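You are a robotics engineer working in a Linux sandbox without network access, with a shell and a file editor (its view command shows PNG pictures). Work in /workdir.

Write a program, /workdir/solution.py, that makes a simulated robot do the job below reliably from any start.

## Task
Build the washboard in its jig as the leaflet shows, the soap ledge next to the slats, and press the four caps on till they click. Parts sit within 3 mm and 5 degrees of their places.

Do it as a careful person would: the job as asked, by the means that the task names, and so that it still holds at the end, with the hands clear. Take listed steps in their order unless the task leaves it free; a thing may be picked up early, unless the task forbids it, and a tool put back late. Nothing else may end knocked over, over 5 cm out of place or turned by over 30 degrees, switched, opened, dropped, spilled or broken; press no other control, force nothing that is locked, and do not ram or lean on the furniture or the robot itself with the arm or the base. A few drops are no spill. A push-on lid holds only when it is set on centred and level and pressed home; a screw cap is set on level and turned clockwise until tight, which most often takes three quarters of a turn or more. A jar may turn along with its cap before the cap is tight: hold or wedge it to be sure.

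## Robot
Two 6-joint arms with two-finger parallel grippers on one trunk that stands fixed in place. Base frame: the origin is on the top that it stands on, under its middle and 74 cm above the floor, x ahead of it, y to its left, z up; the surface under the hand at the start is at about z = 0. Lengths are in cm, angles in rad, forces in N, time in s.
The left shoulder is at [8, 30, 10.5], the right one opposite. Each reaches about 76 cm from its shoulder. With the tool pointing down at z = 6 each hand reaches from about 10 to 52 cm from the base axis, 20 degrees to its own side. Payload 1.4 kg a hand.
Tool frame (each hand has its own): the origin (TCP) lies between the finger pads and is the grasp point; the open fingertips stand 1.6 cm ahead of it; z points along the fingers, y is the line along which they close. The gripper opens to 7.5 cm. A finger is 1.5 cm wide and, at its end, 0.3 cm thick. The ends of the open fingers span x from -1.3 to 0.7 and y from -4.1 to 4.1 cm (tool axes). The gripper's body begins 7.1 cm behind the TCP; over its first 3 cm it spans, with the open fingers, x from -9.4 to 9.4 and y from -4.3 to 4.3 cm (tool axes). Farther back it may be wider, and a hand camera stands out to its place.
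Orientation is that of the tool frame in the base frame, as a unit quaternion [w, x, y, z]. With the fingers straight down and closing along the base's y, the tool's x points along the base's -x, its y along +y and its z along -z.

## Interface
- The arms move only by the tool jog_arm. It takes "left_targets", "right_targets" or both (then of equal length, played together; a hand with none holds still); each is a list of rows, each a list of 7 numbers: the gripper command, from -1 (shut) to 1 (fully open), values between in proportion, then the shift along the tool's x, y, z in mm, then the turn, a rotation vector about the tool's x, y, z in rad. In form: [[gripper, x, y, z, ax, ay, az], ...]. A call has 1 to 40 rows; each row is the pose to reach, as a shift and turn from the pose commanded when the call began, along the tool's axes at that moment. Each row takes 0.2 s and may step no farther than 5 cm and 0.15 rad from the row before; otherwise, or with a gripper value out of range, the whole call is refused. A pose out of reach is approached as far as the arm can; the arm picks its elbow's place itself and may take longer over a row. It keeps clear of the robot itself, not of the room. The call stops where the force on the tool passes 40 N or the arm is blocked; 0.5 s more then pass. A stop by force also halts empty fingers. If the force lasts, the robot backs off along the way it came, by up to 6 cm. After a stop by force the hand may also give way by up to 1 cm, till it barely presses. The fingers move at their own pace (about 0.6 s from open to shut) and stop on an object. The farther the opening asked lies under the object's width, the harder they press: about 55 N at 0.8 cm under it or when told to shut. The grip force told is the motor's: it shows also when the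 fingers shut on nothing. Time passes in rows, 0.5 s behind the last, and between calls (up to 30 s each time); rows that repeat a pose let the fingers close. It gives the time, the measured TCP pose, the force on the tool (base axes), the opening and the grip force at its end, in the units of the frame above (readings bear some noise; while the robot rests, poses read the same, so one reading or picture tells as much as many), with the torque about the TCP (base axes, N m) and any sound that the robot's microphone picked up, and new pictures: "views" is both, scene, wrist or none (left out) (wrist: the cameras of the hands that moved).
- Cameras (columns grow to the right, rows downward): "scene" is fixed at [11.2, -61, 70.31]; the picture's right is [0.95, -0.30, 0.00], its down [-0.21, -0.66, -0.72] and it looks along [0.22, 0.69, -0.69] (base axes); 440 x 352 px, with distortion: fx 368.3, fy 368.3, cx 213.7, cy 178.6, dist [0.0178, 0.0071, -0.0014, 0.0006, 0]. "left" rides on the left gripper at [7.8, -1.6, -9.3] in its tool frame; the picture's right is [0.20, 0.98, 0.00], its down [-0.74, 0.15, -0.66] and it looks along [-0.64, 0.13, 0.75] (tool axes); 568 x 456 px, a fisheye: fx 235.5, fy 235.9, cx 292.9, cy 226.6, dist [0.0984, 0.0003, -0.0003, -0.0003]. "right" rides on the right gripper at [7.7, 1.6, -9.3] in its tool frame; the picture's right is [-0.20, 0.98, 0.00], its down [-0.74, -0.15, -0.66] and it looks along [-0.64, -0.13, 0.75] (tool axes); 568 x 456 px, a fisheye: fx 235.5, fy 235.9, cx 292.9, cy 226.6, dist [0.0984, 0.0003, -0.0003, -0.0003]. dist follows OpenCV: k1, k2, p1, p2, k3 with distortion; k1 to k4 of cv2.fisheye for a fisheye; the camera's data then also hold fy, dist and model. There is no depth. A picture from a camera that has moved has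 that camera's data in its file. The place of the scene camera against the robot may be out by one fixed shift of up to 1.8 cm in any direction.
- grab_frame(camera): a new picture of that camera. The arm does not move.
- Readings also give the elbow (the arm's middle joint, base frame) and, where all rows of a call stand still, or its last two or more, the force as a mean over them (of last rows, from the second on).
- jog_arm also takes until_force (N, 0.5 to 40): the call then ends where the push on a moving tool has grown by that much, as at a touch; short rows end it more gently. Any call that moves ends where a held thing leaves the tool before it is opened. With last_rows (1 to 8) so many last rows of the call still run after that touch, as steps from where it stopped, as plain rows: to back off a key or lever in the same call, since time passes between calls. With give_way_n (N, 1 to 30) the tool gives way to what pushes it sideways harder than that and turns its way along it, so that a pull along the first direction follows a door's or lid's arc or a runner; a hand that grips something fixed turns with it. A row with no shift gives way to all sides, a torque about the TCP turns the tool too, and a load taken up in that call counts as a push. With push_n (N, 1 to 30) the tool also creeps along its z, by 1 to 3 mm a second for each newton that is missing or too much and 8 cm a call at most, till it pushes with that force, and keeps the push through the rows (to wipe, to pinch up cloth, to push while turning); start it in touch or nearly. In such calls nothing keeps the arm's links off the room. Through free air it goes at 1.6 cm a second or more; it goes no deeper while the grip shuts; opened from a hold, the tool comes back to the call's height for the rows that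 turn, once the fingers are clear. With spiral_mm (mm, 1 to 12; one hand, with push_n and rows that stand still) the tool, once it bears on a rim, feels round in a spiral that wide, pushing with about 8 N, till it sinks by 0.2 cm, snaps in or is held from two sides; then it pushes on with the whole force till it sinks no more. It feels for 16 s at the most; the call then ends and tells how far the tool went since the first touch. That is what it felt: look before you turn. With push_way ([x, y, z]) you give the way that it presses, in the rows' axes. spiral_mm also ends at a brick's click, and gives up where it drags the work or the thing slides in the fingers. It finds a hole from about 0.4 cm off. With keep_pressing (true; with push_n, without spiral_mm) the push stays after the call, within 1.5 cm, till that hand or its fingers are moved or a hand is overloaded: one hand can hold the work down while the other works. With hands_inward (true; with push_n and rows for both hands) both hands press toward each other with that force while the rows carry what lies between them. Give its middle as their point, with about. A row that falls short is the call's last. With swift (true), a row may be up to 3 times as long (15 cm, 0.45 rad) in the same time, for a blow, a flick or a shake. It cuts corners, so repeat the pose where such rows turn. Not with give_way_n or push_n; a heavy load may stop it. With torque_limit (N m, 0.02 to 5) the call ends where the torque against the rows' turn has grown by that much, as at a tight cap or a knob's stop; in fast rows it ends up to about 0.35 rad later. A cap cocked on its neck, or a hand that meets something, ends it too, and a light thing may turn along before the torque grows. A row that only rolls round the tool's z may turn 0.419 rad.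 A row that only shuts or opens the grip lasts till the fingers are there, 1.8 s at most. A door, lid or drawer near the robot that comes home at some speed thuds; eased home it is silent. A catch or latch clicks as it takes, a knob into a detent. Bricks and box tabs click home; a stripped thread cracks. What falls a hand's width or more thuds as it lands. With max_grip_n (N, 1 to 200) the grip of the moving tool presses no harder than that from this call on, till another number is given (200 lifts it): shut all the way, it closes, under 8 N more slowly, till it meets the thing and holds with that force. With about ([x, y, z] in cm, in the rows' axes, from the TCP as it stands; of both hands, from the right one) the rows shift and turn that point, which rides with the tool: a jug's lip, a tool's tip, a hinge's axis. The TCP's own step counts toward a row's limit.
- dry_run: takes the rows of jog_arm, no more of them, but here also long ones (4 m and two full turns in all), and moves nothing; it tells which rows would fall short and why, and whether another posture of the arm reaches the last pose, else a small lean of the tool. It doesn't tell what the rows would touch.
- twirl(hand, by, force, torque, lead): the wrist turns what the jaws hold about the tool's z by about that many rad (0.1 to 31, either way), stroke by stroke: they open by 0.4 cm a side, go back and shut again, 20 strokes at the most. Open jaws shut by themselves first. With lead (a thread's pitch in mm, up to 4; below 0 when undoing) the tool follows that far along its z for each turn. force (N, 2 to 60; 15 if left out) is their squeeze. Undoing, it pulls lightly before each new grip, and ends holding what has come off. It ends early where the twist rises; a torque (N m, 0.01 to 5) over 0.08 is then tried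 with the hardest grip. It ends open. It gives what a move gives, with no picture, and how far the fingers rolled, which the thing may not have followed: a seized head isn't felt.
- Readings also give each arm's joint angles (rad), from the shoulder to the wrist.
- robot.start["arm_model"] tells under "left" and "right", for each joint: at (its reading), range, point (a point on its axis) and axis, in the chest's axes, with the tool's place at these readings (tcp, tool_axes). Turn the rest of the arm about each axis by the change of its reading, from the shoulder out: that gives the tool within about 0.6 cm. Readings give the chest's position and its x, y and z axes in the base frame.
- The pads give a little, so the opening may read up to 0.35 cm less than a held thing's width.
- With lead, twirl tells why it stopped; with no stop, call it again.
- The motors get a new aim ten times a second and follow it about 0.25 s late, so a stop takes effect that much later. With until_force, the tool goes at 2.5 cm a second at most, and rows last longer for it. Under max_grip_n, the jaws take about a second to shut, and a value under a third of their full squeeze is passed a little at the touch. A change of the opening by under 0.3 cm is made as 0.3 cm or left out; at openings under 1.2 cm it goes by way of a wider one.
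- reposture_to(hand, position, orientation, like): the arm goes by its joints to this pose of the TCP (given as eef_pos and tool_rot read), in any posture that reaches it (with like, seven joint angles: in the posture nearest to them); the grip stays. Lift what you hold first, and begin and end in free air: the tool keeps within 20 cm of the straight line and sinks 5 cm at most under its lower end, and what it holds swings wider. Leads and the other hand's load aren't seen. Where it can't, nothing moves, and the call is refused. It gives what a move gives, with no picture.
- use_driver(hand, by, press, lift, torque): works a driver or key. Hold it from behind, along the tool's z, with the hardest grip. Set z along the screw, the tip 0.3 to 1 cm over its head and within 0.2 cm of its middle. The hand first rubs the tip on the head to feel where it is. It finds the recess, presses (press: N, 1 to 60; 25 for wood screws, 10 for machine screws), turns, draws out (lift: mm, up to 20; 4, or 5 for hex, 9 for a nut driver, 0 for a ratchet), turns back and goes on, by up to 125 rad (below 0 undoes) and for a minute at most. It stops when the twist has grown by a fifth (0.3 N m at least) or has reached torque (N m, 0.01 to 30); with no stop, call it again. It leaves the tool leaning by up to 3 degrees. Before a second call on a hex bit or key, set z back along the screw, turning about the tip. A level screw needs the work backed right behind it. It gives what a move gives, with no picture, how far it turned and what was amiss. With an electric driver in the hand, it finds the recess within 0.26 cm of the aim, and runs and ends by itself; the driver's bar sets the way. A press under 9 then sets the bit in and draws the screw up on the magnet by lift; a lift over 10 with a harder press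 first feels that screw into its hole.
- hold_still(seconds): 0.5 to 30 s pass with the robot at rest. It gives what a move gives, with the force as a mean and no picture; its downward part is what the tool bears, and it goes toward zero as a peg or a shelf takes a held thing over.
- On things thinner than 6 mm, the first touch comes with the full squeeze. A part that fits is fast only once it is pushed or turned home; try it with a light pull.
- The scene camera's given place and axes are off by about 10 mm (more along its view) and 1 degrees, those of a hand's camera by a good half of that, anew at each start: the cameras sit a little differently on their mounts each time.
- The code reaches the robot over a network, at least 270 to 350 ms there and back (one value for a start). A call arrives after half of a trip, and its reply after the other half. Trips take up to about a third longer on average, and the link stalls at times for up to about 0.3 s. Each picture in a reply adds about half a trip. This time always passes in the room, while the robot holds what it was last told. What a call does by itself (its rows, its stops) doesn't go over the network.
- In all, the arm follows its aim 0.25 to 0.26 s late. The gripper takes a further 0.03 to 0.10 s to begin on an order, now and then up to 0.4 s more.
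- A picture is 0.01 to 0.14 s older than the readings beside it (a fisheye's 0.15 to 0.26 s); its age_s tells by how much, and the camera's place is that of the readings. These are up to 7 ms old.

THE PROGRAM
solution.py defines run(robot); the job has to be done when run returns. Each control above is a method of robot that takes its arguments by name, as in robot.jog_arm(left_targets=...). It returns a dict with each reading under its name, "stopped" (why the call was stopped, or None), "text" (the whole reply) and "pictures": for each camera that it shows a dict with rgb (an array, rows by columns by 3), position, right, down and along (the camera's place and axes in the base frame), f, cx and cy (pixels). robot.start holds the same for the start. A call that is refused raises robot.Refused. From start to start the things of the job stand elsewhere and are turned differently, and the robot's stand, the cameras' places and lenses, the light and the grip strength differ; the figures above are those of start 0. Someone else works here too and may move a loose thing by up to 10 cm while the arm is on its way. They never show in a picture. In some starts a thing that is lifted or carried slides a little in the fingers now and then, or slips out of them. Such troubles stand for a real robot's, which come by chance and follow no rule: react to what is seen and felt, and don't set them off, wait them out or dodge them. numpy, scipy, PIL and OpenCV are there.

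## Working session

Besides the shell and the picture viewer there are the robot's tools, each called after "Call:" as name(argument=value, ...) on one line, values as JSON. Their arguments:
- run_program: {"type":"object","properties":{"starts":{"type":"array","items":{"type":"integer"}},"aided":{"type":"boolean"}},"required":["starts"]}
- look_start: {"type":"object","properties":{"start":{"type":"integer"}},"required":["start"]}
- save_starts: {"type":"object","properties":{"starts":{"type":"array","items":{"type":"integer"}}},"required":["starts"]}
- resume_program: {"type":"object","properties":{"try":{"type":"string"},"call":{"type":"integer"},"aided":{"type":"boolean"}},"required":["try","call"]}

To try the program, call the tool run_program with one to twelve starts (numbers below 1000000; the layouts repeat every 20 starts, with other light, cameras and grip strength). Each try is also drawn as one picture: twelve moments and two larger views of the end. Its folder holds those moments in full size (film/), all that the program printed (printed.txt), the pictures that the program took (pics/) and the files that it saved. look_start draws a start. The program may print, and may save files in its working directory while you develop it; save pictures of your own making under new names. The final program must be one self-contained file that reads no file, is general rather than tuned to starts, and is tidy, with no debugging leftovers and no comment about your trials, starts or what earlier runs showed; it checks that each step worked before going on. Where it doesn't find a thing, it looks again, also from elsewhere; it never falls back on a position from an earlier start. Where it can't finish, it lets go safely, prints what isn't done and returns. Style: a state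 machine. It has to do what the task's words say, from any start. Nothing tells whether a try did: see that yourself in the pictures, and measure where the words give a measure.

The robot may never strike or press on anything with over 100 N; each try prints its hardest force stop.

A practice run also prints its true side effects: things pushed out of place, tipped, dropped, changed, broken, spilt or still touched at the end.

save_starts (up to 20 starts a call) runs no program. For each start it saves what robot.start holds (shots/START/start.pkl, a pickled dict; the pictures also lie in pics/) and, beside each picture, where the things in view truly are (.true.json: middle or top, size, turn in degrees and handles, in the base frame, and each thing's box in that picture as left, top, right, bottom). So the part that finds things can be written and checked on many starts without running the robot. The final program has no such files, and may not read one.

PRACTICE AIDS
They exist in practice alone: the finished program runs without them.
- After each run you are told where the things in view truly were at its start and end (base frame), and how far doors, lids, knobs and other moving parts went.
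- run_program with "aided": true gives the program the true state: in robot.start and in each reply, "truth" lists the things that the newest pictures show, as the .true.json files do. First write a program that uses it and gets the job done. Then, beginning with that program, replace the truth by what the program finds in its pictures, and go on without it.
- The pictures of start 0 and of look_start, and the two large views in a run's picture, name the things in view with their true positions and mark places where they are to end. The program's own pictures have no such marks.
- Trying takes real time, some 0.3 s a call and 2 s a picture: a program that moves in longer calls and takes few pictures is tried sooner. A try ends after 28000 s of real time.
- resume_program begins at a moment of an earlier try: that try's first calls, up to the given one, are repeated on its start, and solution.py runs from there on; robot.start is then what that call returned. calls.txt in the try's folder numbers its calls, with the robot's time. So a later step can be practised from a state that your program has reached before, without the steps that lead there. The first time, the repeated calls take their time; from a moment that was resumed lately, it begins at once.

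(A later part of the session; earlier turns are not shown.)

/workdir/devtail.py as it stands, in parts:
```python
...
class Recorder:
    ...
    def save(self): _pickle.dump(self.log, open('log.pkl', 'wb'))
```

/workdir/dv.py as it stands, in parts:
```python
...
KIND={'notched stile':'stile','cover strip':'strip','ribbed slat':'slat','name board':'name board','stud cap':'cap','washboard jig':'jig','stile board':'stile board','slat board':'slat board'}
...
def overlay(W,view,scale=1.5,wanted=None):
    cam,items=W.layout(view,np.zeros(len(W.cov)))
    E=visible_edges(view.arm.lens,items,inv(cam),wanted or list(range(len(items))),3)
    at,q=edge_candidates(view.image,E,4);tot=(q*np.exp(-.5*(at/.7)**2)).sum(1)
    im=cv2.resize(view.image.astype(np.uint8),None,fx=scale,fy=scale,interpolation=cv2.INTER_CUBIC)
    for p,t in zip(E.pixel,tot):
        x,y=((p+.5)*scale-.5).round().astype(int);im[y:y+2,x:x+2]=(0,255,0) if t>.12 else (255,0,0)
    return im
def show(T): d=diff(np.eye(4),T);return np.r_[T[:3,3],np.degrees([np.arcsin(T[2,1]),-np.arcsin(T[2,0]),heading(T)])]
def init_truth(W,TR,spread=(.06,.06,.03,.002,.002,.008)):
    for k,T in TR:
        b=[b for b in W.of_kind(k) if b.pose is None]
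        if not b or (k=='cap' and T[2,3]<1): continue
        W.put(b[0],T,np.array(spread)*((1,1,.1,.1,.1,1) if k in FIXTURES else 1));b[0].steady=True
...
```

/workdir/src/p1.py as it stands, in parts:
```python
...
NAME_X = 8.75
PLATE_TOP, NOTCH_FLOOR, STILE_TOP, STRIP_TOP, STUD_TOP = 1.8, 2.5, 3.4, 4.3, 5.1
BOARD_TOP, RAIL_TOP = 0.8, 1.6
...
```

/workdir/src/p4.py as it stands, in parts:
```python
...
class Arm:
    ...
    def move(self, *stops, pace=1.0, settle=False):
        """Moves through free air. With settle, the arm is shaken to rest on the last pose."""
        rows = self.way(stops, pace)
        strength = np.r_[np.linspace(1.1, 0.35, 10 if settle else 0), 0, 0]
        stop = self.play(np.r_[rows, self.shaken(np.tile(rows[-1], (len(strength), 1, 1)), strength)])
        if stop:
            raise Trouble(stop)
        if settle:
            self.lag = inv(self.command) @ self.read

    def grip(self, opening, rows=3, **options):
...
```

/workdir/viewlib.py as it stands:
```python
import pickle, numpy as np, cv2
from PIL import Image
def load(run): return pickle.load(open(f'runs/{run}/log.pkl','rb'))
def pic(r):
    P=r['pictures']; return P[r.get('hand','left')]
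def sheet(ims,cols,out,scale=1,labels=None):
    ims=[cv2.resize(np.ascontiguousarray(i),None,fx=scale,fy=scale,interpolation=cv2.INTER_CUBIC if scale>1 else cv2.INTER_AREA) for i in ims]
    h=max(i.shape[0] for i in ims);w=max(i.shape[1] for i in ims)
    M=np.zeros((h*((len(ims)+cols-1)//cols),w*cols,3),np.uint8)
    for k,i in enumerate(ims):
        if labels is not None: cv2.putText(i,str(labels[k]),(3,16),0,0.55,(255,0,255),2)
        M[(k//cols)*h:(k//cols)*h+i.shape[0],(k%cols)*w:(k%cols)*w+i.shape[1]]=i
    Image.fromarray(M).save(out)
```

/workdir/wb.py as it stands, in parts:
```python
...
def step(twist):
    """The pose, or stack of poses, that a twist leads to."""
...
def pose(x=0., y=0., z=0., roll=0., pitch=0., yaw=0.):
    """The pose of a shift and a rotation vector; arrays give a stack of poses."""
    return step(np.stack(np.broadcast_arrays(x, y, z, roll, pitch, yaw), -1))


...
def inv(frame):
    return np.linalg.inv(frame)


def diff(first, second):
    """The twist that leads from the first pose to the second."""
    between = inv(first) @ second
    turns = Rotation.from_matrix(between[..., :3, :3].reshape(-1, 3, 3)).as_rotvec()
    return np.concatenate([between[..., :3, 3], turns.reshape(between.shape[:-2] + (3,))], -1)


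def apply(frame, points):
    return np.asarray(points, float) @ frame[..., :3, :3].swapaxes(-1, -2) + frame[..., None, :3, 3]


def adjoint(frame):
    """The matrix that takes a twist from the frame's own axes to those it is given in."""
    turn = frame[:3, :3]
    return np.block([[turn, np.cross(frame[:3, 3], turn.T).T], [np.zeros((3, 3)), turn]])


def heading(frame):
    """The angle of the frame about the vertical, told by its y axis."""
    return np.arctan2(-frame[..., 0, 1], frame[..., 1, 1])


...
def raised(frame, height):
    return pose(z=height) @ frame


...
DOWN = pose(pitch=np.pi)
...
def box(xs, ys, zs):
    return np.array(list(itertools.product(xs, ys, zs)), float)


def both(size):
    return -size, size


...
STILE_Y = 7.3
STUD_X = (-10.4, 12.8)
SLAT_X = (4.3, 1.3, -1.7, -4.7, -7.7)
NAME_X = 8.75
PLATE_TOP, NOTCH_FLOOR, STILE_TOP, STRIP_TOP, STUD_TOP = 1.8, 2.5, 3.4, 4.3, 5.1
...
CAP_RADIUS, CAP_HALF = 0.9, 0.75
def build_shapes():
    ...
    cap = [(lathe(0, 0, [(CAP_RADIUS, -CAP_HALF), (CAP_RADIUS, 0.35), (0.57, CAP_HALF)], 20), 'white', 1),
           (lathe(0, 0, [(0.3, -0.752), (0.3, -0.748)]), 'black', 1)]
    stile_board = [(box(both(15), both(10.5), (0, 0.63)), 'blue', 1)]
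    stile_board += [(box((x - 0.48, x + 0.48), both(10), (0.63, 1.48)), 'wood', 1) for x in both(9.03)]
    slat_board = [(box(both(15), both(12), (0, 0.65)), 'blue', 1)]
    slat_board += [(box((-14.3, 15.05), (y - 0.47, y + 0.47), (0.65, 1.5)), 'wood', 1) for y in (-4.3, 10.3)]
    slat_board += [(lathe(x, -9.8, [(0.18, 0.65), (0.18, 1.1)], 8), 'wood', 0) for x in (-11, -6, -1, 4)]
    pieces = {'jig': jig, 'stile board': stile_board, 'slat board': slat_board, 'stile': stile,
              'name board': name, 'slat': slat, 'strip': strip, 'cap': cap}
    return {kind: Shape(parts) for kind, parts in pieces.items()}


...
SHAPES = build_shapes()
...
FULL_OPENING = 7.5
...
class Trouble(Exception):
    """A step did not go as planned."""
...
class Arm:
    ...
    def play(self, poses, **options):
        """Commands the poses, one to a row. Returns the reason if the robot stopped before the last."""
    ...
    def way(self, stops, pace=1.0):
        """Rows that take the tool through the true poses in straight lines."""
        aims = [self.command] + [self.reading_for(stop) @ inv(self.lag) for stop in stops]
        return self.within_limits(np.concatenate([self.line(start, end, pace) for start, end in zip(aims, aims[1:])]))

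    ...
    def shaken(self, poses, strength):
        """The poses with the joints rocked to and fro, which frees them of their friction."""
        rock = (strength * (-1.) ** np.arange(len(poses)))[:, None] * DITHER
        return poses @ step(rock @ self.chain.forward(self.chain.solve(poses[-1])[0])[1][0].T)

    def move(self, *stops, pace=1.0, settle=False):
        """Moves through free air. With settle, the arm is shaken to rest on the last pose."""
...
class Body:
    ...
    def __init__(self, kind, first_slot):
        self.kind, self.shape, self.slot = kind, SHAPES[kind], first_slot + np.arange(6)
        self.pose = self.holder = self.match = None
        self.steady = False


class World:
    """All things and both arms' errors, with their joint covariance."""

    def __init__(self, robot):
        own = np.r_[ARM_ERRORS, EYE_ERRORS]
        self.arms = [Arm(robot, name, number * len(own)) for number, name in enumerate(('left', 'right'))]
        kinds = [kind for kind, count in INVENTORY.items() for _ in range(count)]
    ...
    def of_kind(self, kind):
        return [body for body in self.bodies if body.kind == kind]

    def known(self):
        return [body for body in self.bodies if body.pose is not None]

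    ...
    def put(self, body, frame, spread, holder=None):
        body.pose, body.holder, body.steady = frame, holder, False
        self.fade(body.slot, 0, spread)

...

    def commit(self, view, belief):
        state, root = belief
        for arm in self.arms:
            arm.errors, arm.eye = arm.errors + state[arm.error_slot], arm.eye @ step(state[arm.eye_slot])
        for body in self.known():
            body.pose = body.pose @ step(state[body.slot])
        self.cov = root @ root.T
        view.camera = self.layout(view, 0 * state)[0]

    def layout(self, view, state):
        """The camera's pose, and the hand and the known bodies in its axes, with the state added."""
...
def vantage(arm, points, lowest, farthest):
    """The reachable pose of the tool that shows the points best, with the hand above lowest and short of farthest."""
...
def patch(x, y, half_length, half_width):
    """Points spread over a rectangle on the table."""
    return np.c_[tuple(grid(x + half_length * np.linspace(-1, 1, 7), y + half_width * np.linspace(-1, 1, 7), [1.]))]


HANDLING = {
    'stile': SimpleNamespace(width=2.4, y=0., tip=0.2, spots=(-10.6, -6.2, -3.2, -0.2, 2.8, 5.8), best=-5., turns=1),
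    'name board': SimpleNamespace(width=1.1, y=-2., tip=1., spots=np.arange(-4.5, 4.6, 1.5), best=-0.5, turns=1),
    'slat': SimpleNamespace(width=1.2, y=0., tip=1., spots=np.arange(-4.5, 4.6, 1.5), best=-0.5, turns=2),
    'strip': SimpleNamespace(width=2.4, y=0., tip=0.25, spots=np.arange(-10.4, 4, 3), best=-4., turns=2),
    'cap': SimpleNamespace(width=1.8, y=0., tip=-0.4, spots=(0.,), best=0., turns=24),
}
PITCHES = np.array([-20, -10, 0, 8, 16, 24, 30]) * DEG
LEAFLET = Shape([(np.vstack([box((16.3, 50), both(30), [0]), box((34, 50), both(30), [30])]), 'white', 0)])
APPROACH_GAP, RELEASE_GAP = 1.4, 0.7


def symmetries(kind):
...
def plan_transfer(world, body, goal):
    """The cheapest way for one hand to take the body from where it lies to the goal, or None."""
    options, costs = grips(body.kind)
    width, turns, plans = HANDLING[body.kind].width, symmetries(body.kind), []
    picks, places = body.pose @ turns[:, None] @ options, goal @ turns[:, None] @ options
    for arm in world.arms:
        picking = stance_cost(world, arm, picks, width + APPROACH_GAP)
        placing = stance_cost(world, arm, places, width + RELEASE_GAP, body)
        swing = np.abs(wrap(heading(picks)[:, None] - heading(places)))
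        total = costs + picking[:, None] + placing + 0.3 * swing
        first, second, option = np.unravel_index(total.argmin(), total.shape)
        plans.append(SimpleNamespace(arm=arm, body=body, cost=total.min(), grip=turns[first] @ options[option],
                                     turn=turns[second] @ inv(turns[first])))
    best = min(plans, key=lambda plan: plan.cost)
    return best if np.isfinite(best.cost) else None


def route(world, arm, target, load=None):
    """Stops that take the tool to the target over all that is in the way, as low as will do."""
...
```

View /workdir/start0/pics/000_scene.png

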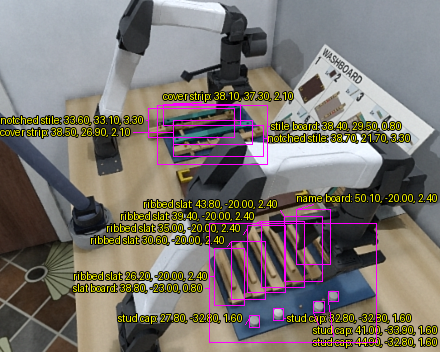

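```bash
cd /workdir && python -c "
from viewlib import *
import glob
ims=[np.array(Image.open(f).convert('RGB')) for f in sorted(glob.glob('runs/008_start0/pics/0*.png')) if '000_' not in f]
sheet(ims,3,'v/a.png')
"; cat runs/008_start0/printed.txt | head -20; cat runs/008_start0/calls.txt | cut -c1-200 | head -30
```

```text
left 0 [30.1  6.4 17.2] [30.3  3.  29. ] 68.0 [-0.16 -0.39 -0.91]
left 15 [31.4 18.1 17.2] [33. 15. 29.] 90.0 [-0.   -0.42 -0.91]
left 30 [29.7 31.1 17.2] [33. 30. 29.] 135.0 [ 0.3  -0.3  -0.91]
right -3 [ 27.1 -12.1  17.3] [27.3 -8.7 29. ] -68.0 [-0.16  0.39 -0.91]
right -20 [ 30.4 -22.2  17.3] [ 33. -20.  29.] -112.0 [ 0.16  0.39 -0.91]
right -36 [ 29.7 -37.   17.3] [ 33. -36.  29.] -135.0 [ 0.3   0.3  -0.91]
1 3.1 s jog_arm
2 7.3 s jog_arm
3 7.6 s grab_frame
4 10.4 s jog_arm
5 10.7 s grab_frame
6 14.2 s jog_arm
7 14.4 s grab_frame
8 18.6 s jog_arm
9 21.4 s jog_arm
10 25.6 s jog_arm
11 25.9 s grab_frame
12 29.4 s jog_arm
13 29.7 s grab_frame
14 32.6 s jog_arm
15 32.9 s grab_frame
16 37.1 s jog_arm
17 39.9 s jog_arm
```

View /workdir/v/a.png

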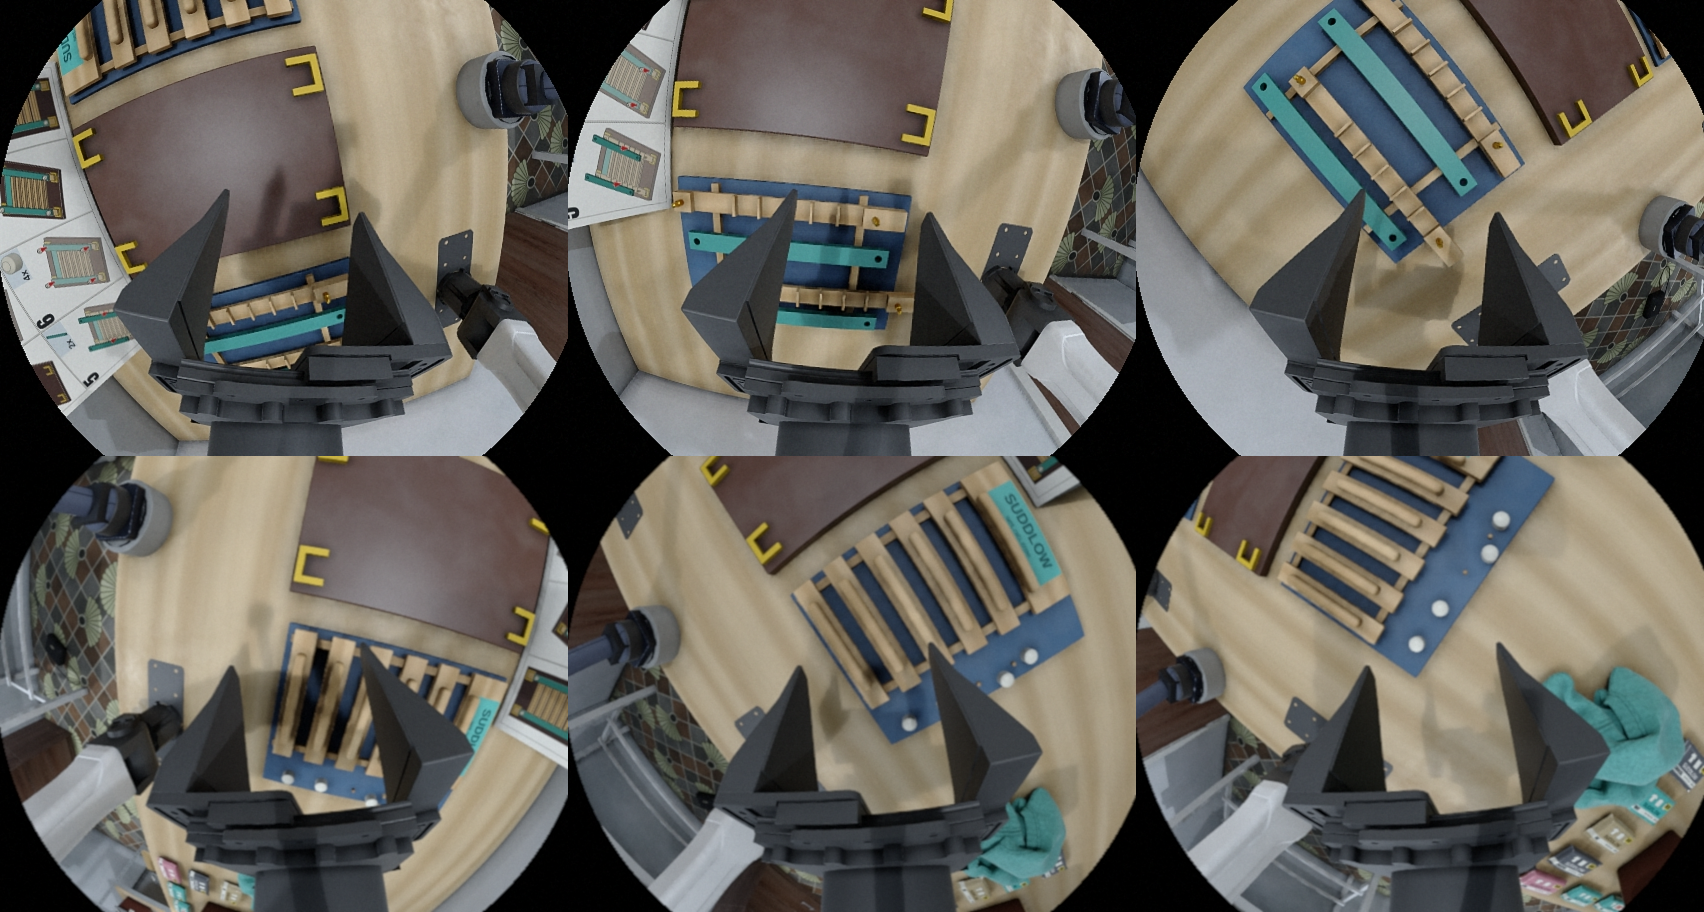

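```bash
cd /workdir && python - <<'EOF'
import re
s=open('src/p5.py').read()
s=s.replace('''    def commit(self, view, belief):
        state, root = belief
        for arm in self.arms:
            arm.errors, arm.eye = arm.errors + state[arm.error_slot], arm.eye @ step(state[arm.eye_slot])
        for body in self.known():
            body.pose = body.pose @ step(state[body.slot])
        self.cov = root @ root.T
        view.camera = self.layout(view, 0 * state)[0]
''','''    def correct(self, state, cov):
        for arm in self.arms:
            arm.errors, arm.eye = arm.errors + state[arm.error_slot], arm.eye @ step(state[arm.eye_slot])
        for body in self.known():
            body.pose = body.pose @ step(state[body.slot])
        self.cov = cov

    def commit(self, view, belief):
        state, root = belief
        self.correct(state, root @ root.T)
        view.camera = self.layout(view, 0 * state)[0]

    def tie(self, body, base, local, spread):
        """Takes in that the body lies at the local pose on the base, within the spread."""
        rows = np.zeros((6, len(self.cov)))
        rows[:, body.slot], rows[:, base.slot] = np.eye(6), -adjoint(inv(local))
        gain = self.cov @ rows.T @ np.linalg.inv(rows @ self.cov @ rows.T + np.diag(np.square(spread)))
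        cov = self.cov - gain @ rows @ self.cov
        self.correct(-gain @ diff(base.pose @ local, body.pose), (cov + cov.T) / 2)
''')
s=s.replace('''        self.steady = False


class World''','''        self.steady = False

    @property
    def place(self):
        """The pose in the base frame, held or not."""
        return self.holder.tool @ self.pose if self.holder else self.pose


class World''')
open('src/p5.py','w').write(s)

s=open('src/p6.py').read()
a=s.index('HANDLING = {');b=s.index('PITCHES')
s=s[:a]+'''HANDLING = {
    'stile': SimpleNamespace(width=2.4, y=0., tip=0.25, spots=(-10.6, -6.2, -3.2, -0.2, 2.8, 5.8), best=-5., turns=1,
                             entry=0.8, drop=0.),
    'name board': SimpleNamespace(width=1.1, y=-2., tip=1., spots=np.arange(-4.5, 4.6, 1.5), best=-0.5, turns=1,
                                  entry=0.9, drop=0.),
    'slat': SimpleNamespace(width=1.2, y=0., tip=1., spots=np.arange(-4.5, 4.6, 1.5), best=-0.5, turns=2,
                            entry=0.9, drop=0.),
    'strip': SimpleNamespace(width=2.4, y=0., tip=0.25, spots=np.arange(-10.4, 4, 3), best=-4., turns=2,
                             entry=1.7, drop=0.4),
    'cap': SimpleNamespace(width=1.8, y=0., tip=-0.4, spots=(0.,), best=0., turns=24, entry=0.8, drop=0.),
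}
'''+s[b:]
s=s.replace("picks, places = body.pose @ turns[:, None] @ options, goal @ turns[:, None] @ options",
"picks = body.pose @ turns[:, None] @ options\n    places = raised(goal, HANDLING[body.kind].drop) @ turns[:, None] @ options")
open('src/p6.py','w').write(s)
EOF
cat > src/p7.py <<'EOF'


# ---------------------------------------------------------------- the leaflet

def leaflet_steps():
    """The parts in the leaflet's order, each with its pose in the jig and the points where it meets a stile."""
    sides = (('right', -STILE_Y), ('left', STILE_Y))
    rows = [(f'the {side} stile', 'stile', pose(0, y, PLATE_TOP), []) for side, y in sides]
    across = [('the name board', 'name board', NAME_X)] + [(f'slat {n}', 'slat', x) for n, x in enumerate(SLAT_X, 1)]
    rows += [(name, kind, pose(x, 0, NOTCH_FLOOR, yaw=-np.pi / 2), [(x, y) for _, y in sides])
             for name, kind, x in across]
    rows += [(f'the {side} strip', 'strip', pose(np.mean(STUD_X), y, STILE_TOP), [(x, y) for x in STUD_X])
             for side, y in sides]
    rows += [(f'the {end} {side} cap', 'cap', pose(x, y, STRIP_TOP + CAP_HALF), [(x, y)])
             for side, y in sides[::-1] for end, x in zip(('far', 'near'), STUD_X[::-1])]
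    return [SimpleNamespace(name=name, kind=kind, local=local, contacts=contacts, body=None, tries=0)
            for name, kind, local, contacts in rows]


def facing(kind, goal, frame):
    """The goal, turned to that one of the part's equal ways round which is nearest to the frame."""
    turn, period = heading(inv(goal) @ frame), 2 * np.pi / HANDLING[kind].turns
    return goal @ pose(yaw=turn if kind == 'cap' else period * np.round(turn / period))


def misfit(kind, frame, goal):
    """How far the corners of a part's underside lie from where the goal wants them, in the goal's axes."""
    shape = SHAPES[kind]
    corners = box(both(shape.high[0]), both(shape.high[1]), [shape.low[2]])
    return apply(inv(facing(kind, goal, frame)) @ frame, corners) - corners


# ---------------------------------------------------------------- the state machine

PARKED = {'left': pose(24, 44, 12) @ DOWN, 'right': pose(24, -44, 12) @ DOWN}
SURVEY_Y = {'left': (0, 15, 30), 'right': (-3, -20, -36)}
GRIP_SPREAD = np.array([0.07, 0.03, 0.07, 0.008, 0.015, 0.006])
SLIDE_SPREAD = np.array([0.2, 0.01, 0.2, 0.003, 0.03, 0.002])
RELEASE_SPREAD = np.array([0.12, 0.12, 0.2, 0.03, 0.015, 0.01])
SEATED_SPREAD = np.array([0.06, 0.06, 0.015, 0.003, 0.001, 0.006])


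class Builder:
    """Each state is a method that returns the next one."""

    def __init__(self, robot):
        self.world, self.steps = World(robot), leaflet_steps()
        self.jig, = self.world.of_kind('jig')
        self.step = self.plan = self.active = None

    def use(self, arm):
        """Gets the other arm out of the way."""
        for other in self.world.arms:
            if other is not arm and np.linalg.norm((other.read - PARKED[other.name])[:3, 3]) > 4:
                other.opening = FULL_OPENING
                other.move(*route(self.world, other, PARKED[other.name]))

    def seat_of(self, step):
        """Where the step's part is to lie, given how the stiles lie in their pockets."""
        if not step.contacts:
            return self.jig.pose @ step.local
        points, shifts = np.c_[step.contacts, np.zeros(len(step.contacts))], []
        for point in points:
            stile = self.steps[int(point[1] > 0)]
            shifts.append(apply(inv(self.jig.pose) @ stile.body.pose @ inv(stile.local), point + (0, 0, 3))[0] - point)
        span = points[-1] - points[0]
        turn = np.cross(span, shifts[-1] - shifts[0])[2] / (span @ span + 1e-9)
        return self.jig.pose @ pose(*np.mean(shifts, 0)[:2]) @ step.local @ pose(yaw=turn)

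    def goal(self):
        return self.seat_of(self.step) @ self.plan.turn

    def survey(self):
        for arm in self.world.arms:
            self.use(arm)
            for y in SURVEY_Y[arm.name]:
                arm.move(vantage(arm, patch(33, y, 17, 12), 9, 48))
                self.world.look(arm)
        return self.choose

    def choose(self):
        self.step = next((step for step in self.steps if not step.body), None)
        if not self.step:
            return self.finish
        used = [step.body for step in self.steps]
        spare = [body for body in self.world.known() if body.kind == self.step.kind and body not in used]
        plans = [plan for plan in (plan_transfer(self.world, body, self.seat_of(self.step)) for body in spare) if plan]
        if not plans:
            raise Trouble('no plan')
        self.plan = min(plans, key=lambda plan: plan.cost)
        return self.reach

    def reach(self):
        world, arm, body = self.world, self.plan.arm, self.plan.body
        self.use(arm)
        arm.opening = FULL_OPENING
        arm.move(*route(world, arm, raised(body.pose @ self.plan.grip, 4)))
        world.look(arm)
        if body.match.support < 0.45:
            raise Trouble('the part is not where it was')
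        arm.opening = HANDLING[body.kind].width + APPROACH_GAP
        arm.move(raised(body.pose @ self.plan.grip, 2), settle=True)
        world.look(arm)
        for _ in range(2):
            arm.move(body.pose @ self.plan.grip, pace=0.3, settle=True)
            world.look(arm)
            if np.abs(diff(arm.tool, body.pose @ self.plan.grip)[:3]).max() < 0.12:
                break
        return self.grip

    def grip(self):
        world, arm, body = self.world, self.plan.arm, self.plan.body
        how = HANDLING[body.kind]
        off = diff(self.plan.grip, inv(body.pose) @ arm.tool) * (1, 0, 1, 0, 1, 0)
        arm.grip(0)
        if not -0.45 < arm.width - how.width < 0.25:
            raise Trouble('the fingers missed the part')
        world.put(body, inv(self.plan.grip @ step(off)), GRIP_SPREAD, arm)
        return self.carry

    def carry(self):
        world, arm, body = self.world, self.plan.arm, self.plan.body
        arm.move(raised(arm.tool, 1.5), pace=0.3)
        world.look(arm)
        hover = raised(self.goal(), HANDLING[body.kind].entry + 1.5)
        arm.move(*route(world, arm, hover @ inv(body.pose), body), pace=0.7, settle=True)
        world.look(arm)
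        return self.align

    def align(self):
        world, arm, body = self.world, self.plan.arm, self.plan.body
        for _ in range(4):
            hover = raised(self.goal(), HANDLING[body.kind].entry + 0.35)
            arm.move(hover @ inv(body.pose), pace=0.3, settle=True)
            world.look(arm)
            if np.abs(misfit(body.kind, body.place, self.goal())[:, :2]).max() < 0.05:
                break
        return self.seat

    def seat(self):
        world, arm, body = self.world, self.plan.arm, self.plan.body
        how = HANDLING[body.kind]
        depth = np.r_[np.linspace(0, how.entry + 0.65 - how.drop, 16), [how.entry + 0.65 - how.drop] * 4]
        rows = pose(z=-depth) @ arm.command
        stop = arm.play(arm.shaken(rows, np.r_[[0.6] * 18, 0, 0]))
        if stop:
            raise Trouble(stop)
        world.look(arm)
        if misfit(body.kind, body.place, self.goal())[:, 2].max() > how.drop + 0.3:
            self.step.tries += 1
            if self.step.tries > 5:
                raise Trouble('it does not go in')
            return self.align
        return self.press if body.kind == 'cap' else self.release

    def press(self):
        world, arm, body = self.world, self.plan.arm, self.plan.body
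        return self.release

    def release(self):
        world, arm, body = self.world, self.plan.arm, self.plan.body
        how = HANDLING[body.kind]
        world.put(body, raised(body.place, -how.drop), RELEASE_SPREAD)
        arm.grip(how.width + RELEASE_GAP)
        arm.move(raised(arm.tool, 2.5), pace=0.3)
        arm.opening = FULL_OPENING
        arm.move(raised(arm.tool, 2))
        return self.check

    def check(self):
        world, arm, body = self.world, self.plan.arm, self.plan.body
        world.look(arm)
        off = misfit(body.kind, body.pose, self.goal())
        if body.match.support < 0.45 or np.abs(off).max() > 0.3:
            raise Trouble('the part does not sit')
        world.tie(body, self.jig, facing(body.kind, self.step.local, inv(self.jig.pose) @ body.pose), SEATED_SPREAD)
        self.step.body = body
        return self.choose

    def finish(self):
        self.use(None)
        return None
EOF
cat > dev.py <<'EOF'
"""dev harness: recorder, checkpoints, truth-init, overlays"""
import sys,os,pickle,time,json,traceback
sys.path.insert(0,'/workdir')
import wb
from wb import *
from dv import true_pose,KIND,overlay,show,init_truth
from PIL import Image
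class Rec:
    def __init__(s,robot,n=0): s._r=robot;s.start=robot.start;s.Refused=robot.Refused;s.n=n;s.log=[('start',{},robot.start)];s.truth=robot.start.get('truth',[]);s.t=0
    def __getattr__(s,name):
        if name.startswith('_'): raise AttributeError(name)
        def call(**kw):
            r=getattr(s._r,name)(**kw);s.n+=1;s.log.append((name,kw,r));s.t=r.get('t',s.t)
            if r.get('truth'): s.truth=r['truth']
            if name!='grab_frame' and (r.get('stopped') or 'ound' in r['text']): say('   !!',s.n,r.get('stopped'),[l for l in r['text'].split('\n') if 'ound' in l])
            return r
        return call
    def __reduce__(s): return (int,())
LOG=open('dev.txt','a') if os.path.basename(os.getcwd())!='workdir' else sys.stdout
def say(*a): print(*a,file=LOG,flush=True)
CUR=SimpleNamespace(B=None,R=None,state='')
_look=World.look
def look(W,arm):
    t=time.time();v=_look(W,arm);B=CUR.B;s=''
    if B and B.plan and B.plan.body.pose is not None:
        b=B.plan.body;m=b.match
        s='%s n%d s%.2f'%(b.kind,m.size,m.support) if m else ''
        if CUR.state in('reach',): s+=' off '+str((diff(arm.tool,b.pose@B.plan.grip)*[1,1,1,57,57,57]).round(2))
        else:
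            try: g=facing(b.kind,B.goal(),b.place);s+=' off '+str((diff(g,b.place)*[1,1,1,57,57,57]).round(2))
            except Exception as e: s+=' ?'
            if b.holder: s+=' G '+str((diff(inv(B.plan.grip),b.pose)*[1,1,1,57,57,57]).round(2))
        j=B.jig.match;s+=' jig n%d s%.2f'%(j.size,j.support) if j else ''
    say('   look',CUR.R.n,arm.name[0],s)
    os.makedirs('ov',exist_ok=True)
    Image.fromarray(overlay(W,v,1.5)).save('ov/%03d.jpg'%CUR.R.n,quality=90)
    return v
World.look=look
def layout_truth(start):
    import t7
    return t7.layout(start%20)
def drive(robot,cls,resume=None,first='survey',stop=None,truth=True):
    if resume:
        run,n=resume;name,d=pickle.load(open(f'/workdir/runs/{run}/ck/{n}.pkl','rb'))
        R=Rec(robot,n);B=cls.__new__(cls);B.__dict__.update(d)
        for a in B.world.arms: a.robot=R
        if 'robot' in d: B.robot=R
        state=getattr(B,first if first!='survey' else name)
    else:
        R=Rec(robot);B=cls(R);state=getattr(B,first)
        if truth:
            here=os.getcwd();st=int(here.split('start')[-1].split('_')[0]);os.chdir('/workdir');TR=layout_truth(st);os.chdir(here)
            init_truth(B.world,TR,(.1,.1,.03,.002,.002,.01))
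    CUR.B,CUR.R=B,R;os.makedirs('ck',exist_ok=True)
    try:
        while state:
            CUR.state=state.__name__
            pickle.dump((CUR.state,B.__dict__),open('ck/%d.pkl'%R.n,'wb'))
            if CUR.state=='reach':
                p=B.plan;say('==',B.step.name,p.arm.name,'cost %.1f'%p.cost,'grip',show(p.grip@inv(DOWN)).round(1),'t',R.t)
            say(CUR.state,R.n)
            if stop and stop(B,CUR.state): break
            state=B.advance(state) if hasattr(B,'advance') else state()
    except Exception: say(traceback.format_exc());print(traceback.format_exc()[-600:])
    finally: pickle.dump(R.log,open('log.pkl','wb'))
    return B
EOF
cat > x1.py <<'EOF'
import sys;sys.path.insert(0,'/workdir')
from dev import *
def run(robot): drive(robot,Builder)
EOF
cat > build.sh <<'EOF'
#!/bin/bash
# wb.py: the program as a module; solution.py: the program itself, or the given dev script
cd /workdir; cat src/p[0-9].py > wb.py; cat ${1:-wb.py} > solution.py
EOF
./build.sh x1.py && python -c "import dev"
```

```text
(no output)
```

Call:
run_program(starts=[3], aided=true)

```text
start 3: the program ran to its end; ended at 234 s after 97 calls; force stops 0; side effects: none; picture: runs/009_start3/film.png
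truly, at the start (base frame, cm): notched stile middle [35.5, 28.6, 3.3], turned -88.0 degrees; cover strip middle [35.4, 33.8, 2.1], turned -88.0 degrees; notched stile middle [35.9, 18.2, 3.3], turned -88.0 degrees; cover strip middle [35.7, 23.4, 2.1], turned -88.0 degrees; ribbed slat middle [25.8, -24.8, 2.4], turned -91.0 degrees; ribbed slat middle [30.2, -24.8, 2.4], turned -91.0 degrees; ribbed slat middle [34.6, -24.9, 2.4], turned -91.0 degrees; ribbed slat middle [39.0, -25.0, 2.4], turned -91.0 degrees; ribbed slat middle [43.4, -25.0, 2.4], turned -91.0 degrees; name board middle [49.7, -25.1, 2.4], turned -91.0 degrees; stud cap middle [28.4, -36.3, 1.6], turned -147.0 degrees; stud cap middle [32.2, -37.7, 1.6], turned 89.0 degrees; stud cap middle [37.2, -37.7, 1.6], turned 89.0 degrees; stud cap middle [44.4, -38.9, 1.6], turned 22.0 degrees; slat board middle [38.4, -28.0, 0.8], turned -91.0 degrees; stile board middle [35.6, 26.0, 0.8], turned -88.0 degrees
truly, at the end (base frame, cm): notched stile middle [38.5, 5.3, 3.5], turned -90.0 degrees; cover strip middle [35.4, 33.8, 2.1], turned -88.0 degrees; notched stile middle [38.5, -9.3, 3.5], turned -90.0 degrees; cover strip middle [35.7, 23.4, 2.1], turned -88.0 degrees; ribbed slat middle [25.8, -24.8, 2.4], turned -91.0 degrees; ribbed slat middle [30.2, -24.8, 2.4], turned -91.0 degrees; ribbed slat middle [34.6, -24.9, 2.4], turned -91.0 degrees; ribbed slat middle [39.0, -25.0, 2.4], turned -91.0 degrees; ribbed slat middle [43.4, -25.0, 2.4], turned -91.0 degrees; name board middle [47.3, -2.0, 3.4], turned -90.0 degrees; stud cap middle [28.4, -36.3, 1.6], turned -147.0 degrees; stud cap middle [32.2, -37.7, 1.6], turned 89.0 degrees; stud cap middle [37.2, -37.7, 1.6], turned 89.0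 degrees; stud cap middle [44.4, -38.9, 1.6], turned 22.0 degrees; washboard jig middle [38.5, -2.0, 1.3], turned -90.0 degrees; washboard leaflet middle [64.8, -2.0, 13.3], turned -90.0 degrees
Traceback (most recent call last):
  File "/workdir/dev.py", line 63, in drive
    state=B.advance(state) if hasattr(B,'advance') else state()
                                                        ~~~~~^^
  File "/workdir/wb.py", line 1140, in check
    raise Trouble('the part does not sit')
wb.Trouble: the part does not sit
```

```bash
cd /workdir && cat runs/009_start3/dev.txt
```

```text
survey 0
   look 3 l 
   look 5 l 
   look 7 l 
   look 11 r 
   look 13 r 
   look 15 r 
choose 15
== the right stile left cost 1.0 grip [ -6.5   0.    2.    0.  -16.   -0. ] t 35.0
reach 15
   look 19 l stile n290 s0.68 off [ 0.61  0.07  3.83 -0.39 -0.41  0.12] jig n400 s0.58
   look 21 l stile n304 s0.67 off [ 0.48 -0.    1.9  -0.1  -0.18 -0.26] jig n451 s0.58
   look 23 l stile n334 s0.61 off [ 0.07 -0.05 -0.08  0.04  0.11  0.13] jig n413 s0.56
grip 23
carry 24
   look 26 l stile n318 s0.58 off [-3.   27.76  0.84  0.52  0.74  1.65] G [-0.08 -0.01  0.05  0.11  0.08 -0.2 ] jig n443 s0.58
   look 28 l stile n311 s0.54 off [-0.2   0.    1.77  0.35  0.54  0.13] G [-0.09 -0.01  0.05  0.    0.06 -0.2 ] jig n644 s0.57
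align 28
   look 30 l stile n316 s0.54 off [ 0.09  0.08  1.03  0.31 -0.16 -0.02] G [-0.09 -0.02  0.06 -0.01 -0.   -0.21] jig n649 s0.56
   look 32 l stile n315 s0.53 off [-0.01  0.07  1.34 -0.04  0.05  0.04] G [-0.1  -0.02  0.07 -0.02 -0.03 -0.19] jig n649 s0.57
   look 34 l stile n309 s0.52 off [ 0.07  0.05  1.08 -0.13 -0.21 -0.02] G [-0.1  -0.02  0.07 -0.03 -0.06 -0.19] jig n651 s0.57
   look 36 l stile n319 s0.51 off [ 0.02 -0.12  1.13 -0.18 -0.12 -0.01] G [-0.11 -0.03  0.08 -0.04 -0.1  -0.18] jig n636 s0.57
seat 36
   look 38 l stile n297 s0.60 off [ 0.05 -0.06  0.1  -0.42 -0.16 -0.09] G [-0.11 -0.03  0.08 -0.06 -0.11 -0.17] jig n649 s0.55
release 38
check 41
   look 42 l stile n290 s0.67 off [ 0.13 -0.07  0.1   0.16 -0.09 -0.19] jig n597 s0.62
choose 42
== the left stile left cost 0.6 grip [-6.3  0.   1.9  0.  -8.  -0. ] t 100.3
reach 42
   look 44 l stile n302 s0.66 off [0.84 0.19 4.05 0.18 0.62 0.38] jig n213 s0.71
   look 46 l stile n321 s0.66 off [ 0.51  0.05  2.19 -0.14  0.23  0.14] jig n207 s0.72
   look 48 l stile n308 s0.63 off [ 0.04 -0.04 -0.06 -0.12 -0.04  0.01] jig n183 s0.74
grip 48
carry 49
   look 51 l stile n321 s0.64 off [-3.35 23.35  0.92  0.12  0.94  1.72] G [-0.05 -0.01  0.07  0.08  0.12 -0.1 ] jig n197 s0.74
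   look 53 l stile n316 s0.56 off [-0.05  0.12  2.03  0.29  0.35 -0.02] G [-0.06 -0.01  0.08  0.08  0.13 -0.09] jig n423 s0.67
align 53
   look 55 l stile n317 s0.55 off [-0.    0.06  1.04  0.01  0.09  0.17] G [-0.06 -0.01  0.08  0.1   0.1  -0.08] jig n439 s0.71
   look 57 l stile n313 s0.57 off [ 0.07 -0.09  1.28  0.   -0.07 -0.14] G [-0.07 -0.01  0.09  0.11  0.08 -0.08] jig n429 s0.69
   look 59 l stile n316 s0.56 off [-0.05  0.11  1.04  0.09  0.19  0.12] G [-0.07 -0.01  0.09  0.1   0.06 -0.07] jig n437 s0.67
   look 61 l stile n317 s0.58 off [ 0.04  0.01  1.18 -0.05 -0.15  0.07] G [-0.07 -0.01  0.09  0.11  0.04 -0.06] jig n435 s0.71
seat 61
   look 63 l stile n296 s0.61 off [ 0.06 -0.02  0.18 -0.52 -0.17  0.01] G [-0.07 -0.01  0.1   0.13  0.02 -0.06] jig n398 s0.70
release 63
check 66
   look 67 l stile n315 s0.65 off [ 0.07 -0.    0.11  0.12 -0.03 -0.03] jig n291 s0.71
choose 67
== the name board right cost 1.3 grip [  1.8  -2.    2.7   0.  -16.  180. ] t 158.7
reach 67
   look 70 r name board n259 s0.75 off [ 0.76  0.45  3.99 -2.81 -0.49 -0.79] jig n213 s0.68
   look 72 r name board n315 s0.72 off [ 0.67 -0.07  1.81  0.08 -0.25 -0.01] jig n173 s0.71
   look 74 r name board n302 s0.68 off [ 0.07 -0.08  0.06 -0.08 -0.01  0.12] jig n149 s0.69
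grip 74
carry 75
   look 77 r name board n286 s0.63 off [23.15  2.15  0.41 -0.02  0.12 -1.47] G [ 0.05 -0.01 -0.05  0.22  0.2  -0.41] jig n146 s0.72
   look 79 r name board n282 s0.70 off [ 0.16 -0.26  1.86 -0.76 -0.43 -0.6 ] G [ 0.05 -0.02 -0.05  0.2   0.08 -0.47] jig n422 s0.53
align 79
   look 81 r name board n280 s0.71 off [-0.16 -0.15  1.4   0.    0.12  0.24] G [ 0.05 -0.03 -0.05  0.14  0.04 -0.45] jig n386 s0.57
   look 83 r name board n284 s0.68 off [ 0.03 -0.03  1.34 -0.29 -0.22 -0.3 ] G [ 0.06 -0.04 -0.05  0.1   0.08 -0.44] jig n425 s0.55
   look 85 r name board n290 s0.68 off [-0.02 -0.15  1.09 -0.22 -0.04  0.32] G [ 0.06 -0.04 -0.04  0.06  0.14 -0.41] jig n433 s0.53
   look 87 r name board n287 s0.68 off [-0.07 -0.07  1.42 -0.07 -0.1   0.29] G [ 0.06 -0.04 -0.04  0.03  0.15 -0.4 ] jig n416 s0.57
seat 87
   look 89 r name board n288 s0.67 off [-0.29  0.35  0.95  1.97  0.38  0.32] G [ 0.05 -0.03 -0.03  0.05  0.13 -0.36] jig n376 s0.58
align 89
   look 91 r name board n286 s0.69 off [-0.03 -0.04  1.15 -0.22 -0.05 -0.03] G [ 0.06 -0.04 -0.03  0.05  0.15 -0.35] jig n423 s0.56
seat 91
   look 93 r name board n259 s0.68 off [ 0.    0.01  0.23  0.63  0.07 -0.32] G [ 0.06 -0.03 -0.03  0.03  0.14 -0.32] jig n436 s0.53
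release 93
check 96
   look 97 r name board n241 s0.72 off [ 0.03 -0.07  0.24  0.72 -0.43  0.34] jig n314 s0.64
Traceback (most recent call last):
  File "/workdir/dev.py", line 63, in drive
    state=B.advance(state) if hasattr(B,'advance') else state()
                                                        ~~~~~^^
  File "/workdir/wb.py", line 1140, in check
    raise Trouble('the part does not sit')
wb.Trouble: the part does not sit
```

```bash
cd /workdir && cat > ov.py <<'EOF'
import sys,glob
from viewlib import *
run=glob.glob(f'runs/{int(sys.argv[1]):03d}_*'+(sys.argv[2][1:] if sys.argv[2][0]=='s' else ''))[0]
ns=[a for a in sys.argv[2:] if a[0]!='s']
ims=[np.array(Image.open(f'{run}/ov/{int(n):03d}.jpg')) for n in ns]
sheet(ims,2 if len(ims)<=4 else 3,'v/a.png',1 if len(ims)<=4 else 0.7,labels=ns)
EOF
python ov.py 9 23 38 93 97
```

```text
(no output)
```

View /workdir/v/a.png

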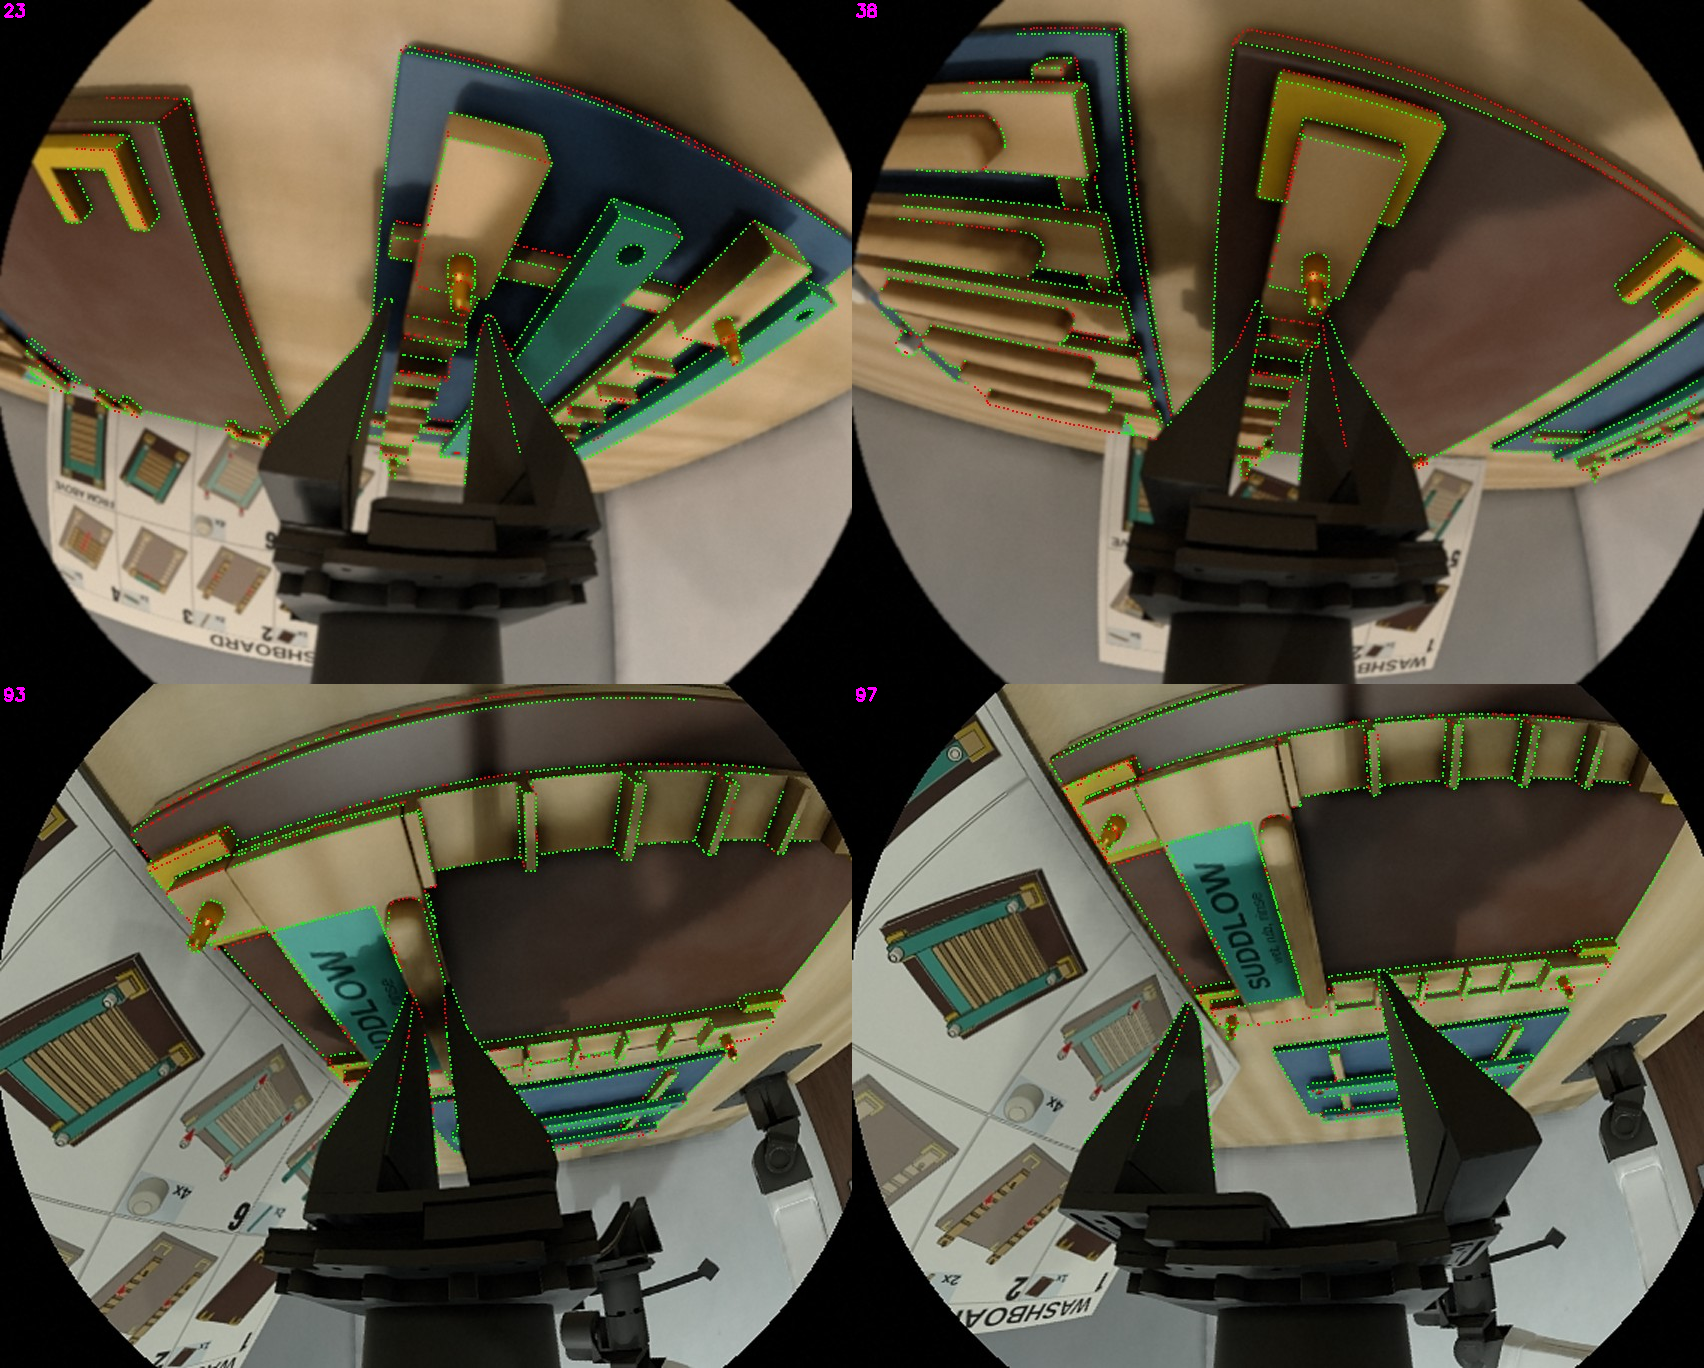

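```bash
cd /workdir && sed -i 's/= 1.8, 2.5, 3.4, 4.3, 5.1/= 1.8, 2.6, 3.4, 4.3, 5.1/' src/p1.py && sed -i 's/entry=0.9/entry=0.8/' src/p6.py && python - <<'EOF'
s=open('src/p4.py').read()
s=s.replace("            self.lag = inv(self.command) @ self.read\n","            self.lag = self.lag @ step(0.5 * diff(self.command @ self.lag, self.read))\n")
open('src/p4.py','w').write(s)
s=open('src/p7.py').read()
s=s.replace("np.abs(off).max() > 0.3:","np.abs(off).max() > 0.4:")
s=s.replace("for _ in range(4):\n            hover","for _ in range(2):\n            hover").replace("max() < 0.05:","max() < 0.1:")
s=s.replace('''        depth = np.r_[np.linspace(0, how.entry + 0.65 - how.drop, 16), [how.entry + 0.65 - how.drop] * 4]
        rows = pose(z=-depth) @ arm.command
        stop = arm.play(arm.shaken(rows, np.r_[[0.6] * 18, 0, 0]))
''','''        full = how.entry + 0.55 - how.drop
        depth = np.r_[np.linspace(0.1, 0.65, 14), np.linspace(0.75, full, 6), [full] * 4]
        rows = pose(z=-depth) @ arm.command
        stop = arm.play(arm.shaken(rows, np.r_[[0.6] * 22, 0, 0]))
''')
open('src/p7.py','w').write(s)
s=open('dev.py').read()
s=s.replace("        for a in B.world.arms: a.robot=R\n","""        for a in B.world.arms: a.robot=R
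        for old,new in zip(B.steps,leaflet_steps()): old.local,old.contacts=new.local,new.contacts
""")
open('dev.py','w').write(s)
EOF
cat > x1.py <<'EOF'
import sys;sys.path.insert(0,'/workdir')
from dev import *
def run(robot): drive(robot,Builder,resume=('009_start3',96),stop=lambda B,s:s=='press')
EOF
./build.sh x1.py
```

```text
(no output)
```

Call:
resume_program(try="009_start3", call=96, aided=true)

```text
start 3: the program ran to its end; ended at 658 s after 171 calls; force stops 0; side effects: wash cap is still touched; picture: runs/010_start3/film.png
truly, at the start (base frame, cm): notched stile middle [35.5, 28.6, 3.3], turned -88.0 degrees; cover strip middle [35.4, 33.8, 2.1], turned -88.0 degrees; notched stile middle [35.9, 18.2, 3.3], turned -88.0 degrees; cover strip middle [35.7, 23.4, 2.1], turned -88.0 degrees; ribbed slat middle [25.8, -24.8, 2.4], turned -91.0 degrees; ribbed slat middle [30.2, -24.8, 2.4], turned -91.0 degrees; ribbed slat middle [34.6, -24.9, 2.4], turned -91.0 degrees; ribbed slat middle [39.0, -25.0, 2.4], turned -91.0 degrees; ribbed slat middle [43.4, -25.0, 2.4], turned -91.0 degrees; name board middle [49.7, -25.1, 2.4], turned -91.0 degrees; stud cap middle [28.4, -36.3, 1.6], turned -147.0 degrees; stud cap middle [32.2, -37.7, 1.6], turned 89.0 degrees; stud cap middle [37.2, -37.7, 1.6], turned 89.0 degrees; stud cap middle [44.4, -38.9, 1.6], turned 22.0 degrees; slat board middle [38.4, -28.0, 0.8], turned -91.0 degrees; stile board middle [35.6, 26.0, 0.8], turned -88.0 degrees
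truly, at the end (base frame, cm): notched stile middle [38.5, 5.3, 3.5], turned -90.0 degrees; cover strip middle [39.6, 5.3, 3.9], turned -90.0 degrees; notched stile middle [38.5, -9.3, 3.5], turned -90.0 degrees; cover strip middle [39.6, -9.3, 3.9], turned -90.0 degrees; ribbed slat middle [36.8, -2.0, 3.4], turned -90.0 degrees; ribbed slat middle [42.8, -2.0, 3.4], turned -90.0 degrees; ribbed slat middle [39.8, -2.0, 3.4], turned -90.0 degrees; ribbed slat middle [33.8, -2.0, 3.4], turned -90.0 degrees; ribbed slat middle [30.8, -2.0, 3.4], turned -90.0 degrees; name board middle [47.2, -2.0, 3.4], turned -90.0 degrees; stud cap middle [28.4, -36.3, 1.6], turned -147.0 degrees; stud cap middle [32.2, -37.7, 1.6], turned 89.0 degrees; stud cap middle [51.3, 5.3, 5.2], turned 90.0 degrees; stud cap middle [44.4, -38.9, 1.6], turned 22.0 degrees; washboard leaflet middle [64.8, -2.0, 13.3], turned -90.0 degrees; washboard jig middle [38.5, -2.0, 1.3], turned -90.0 degrees
```

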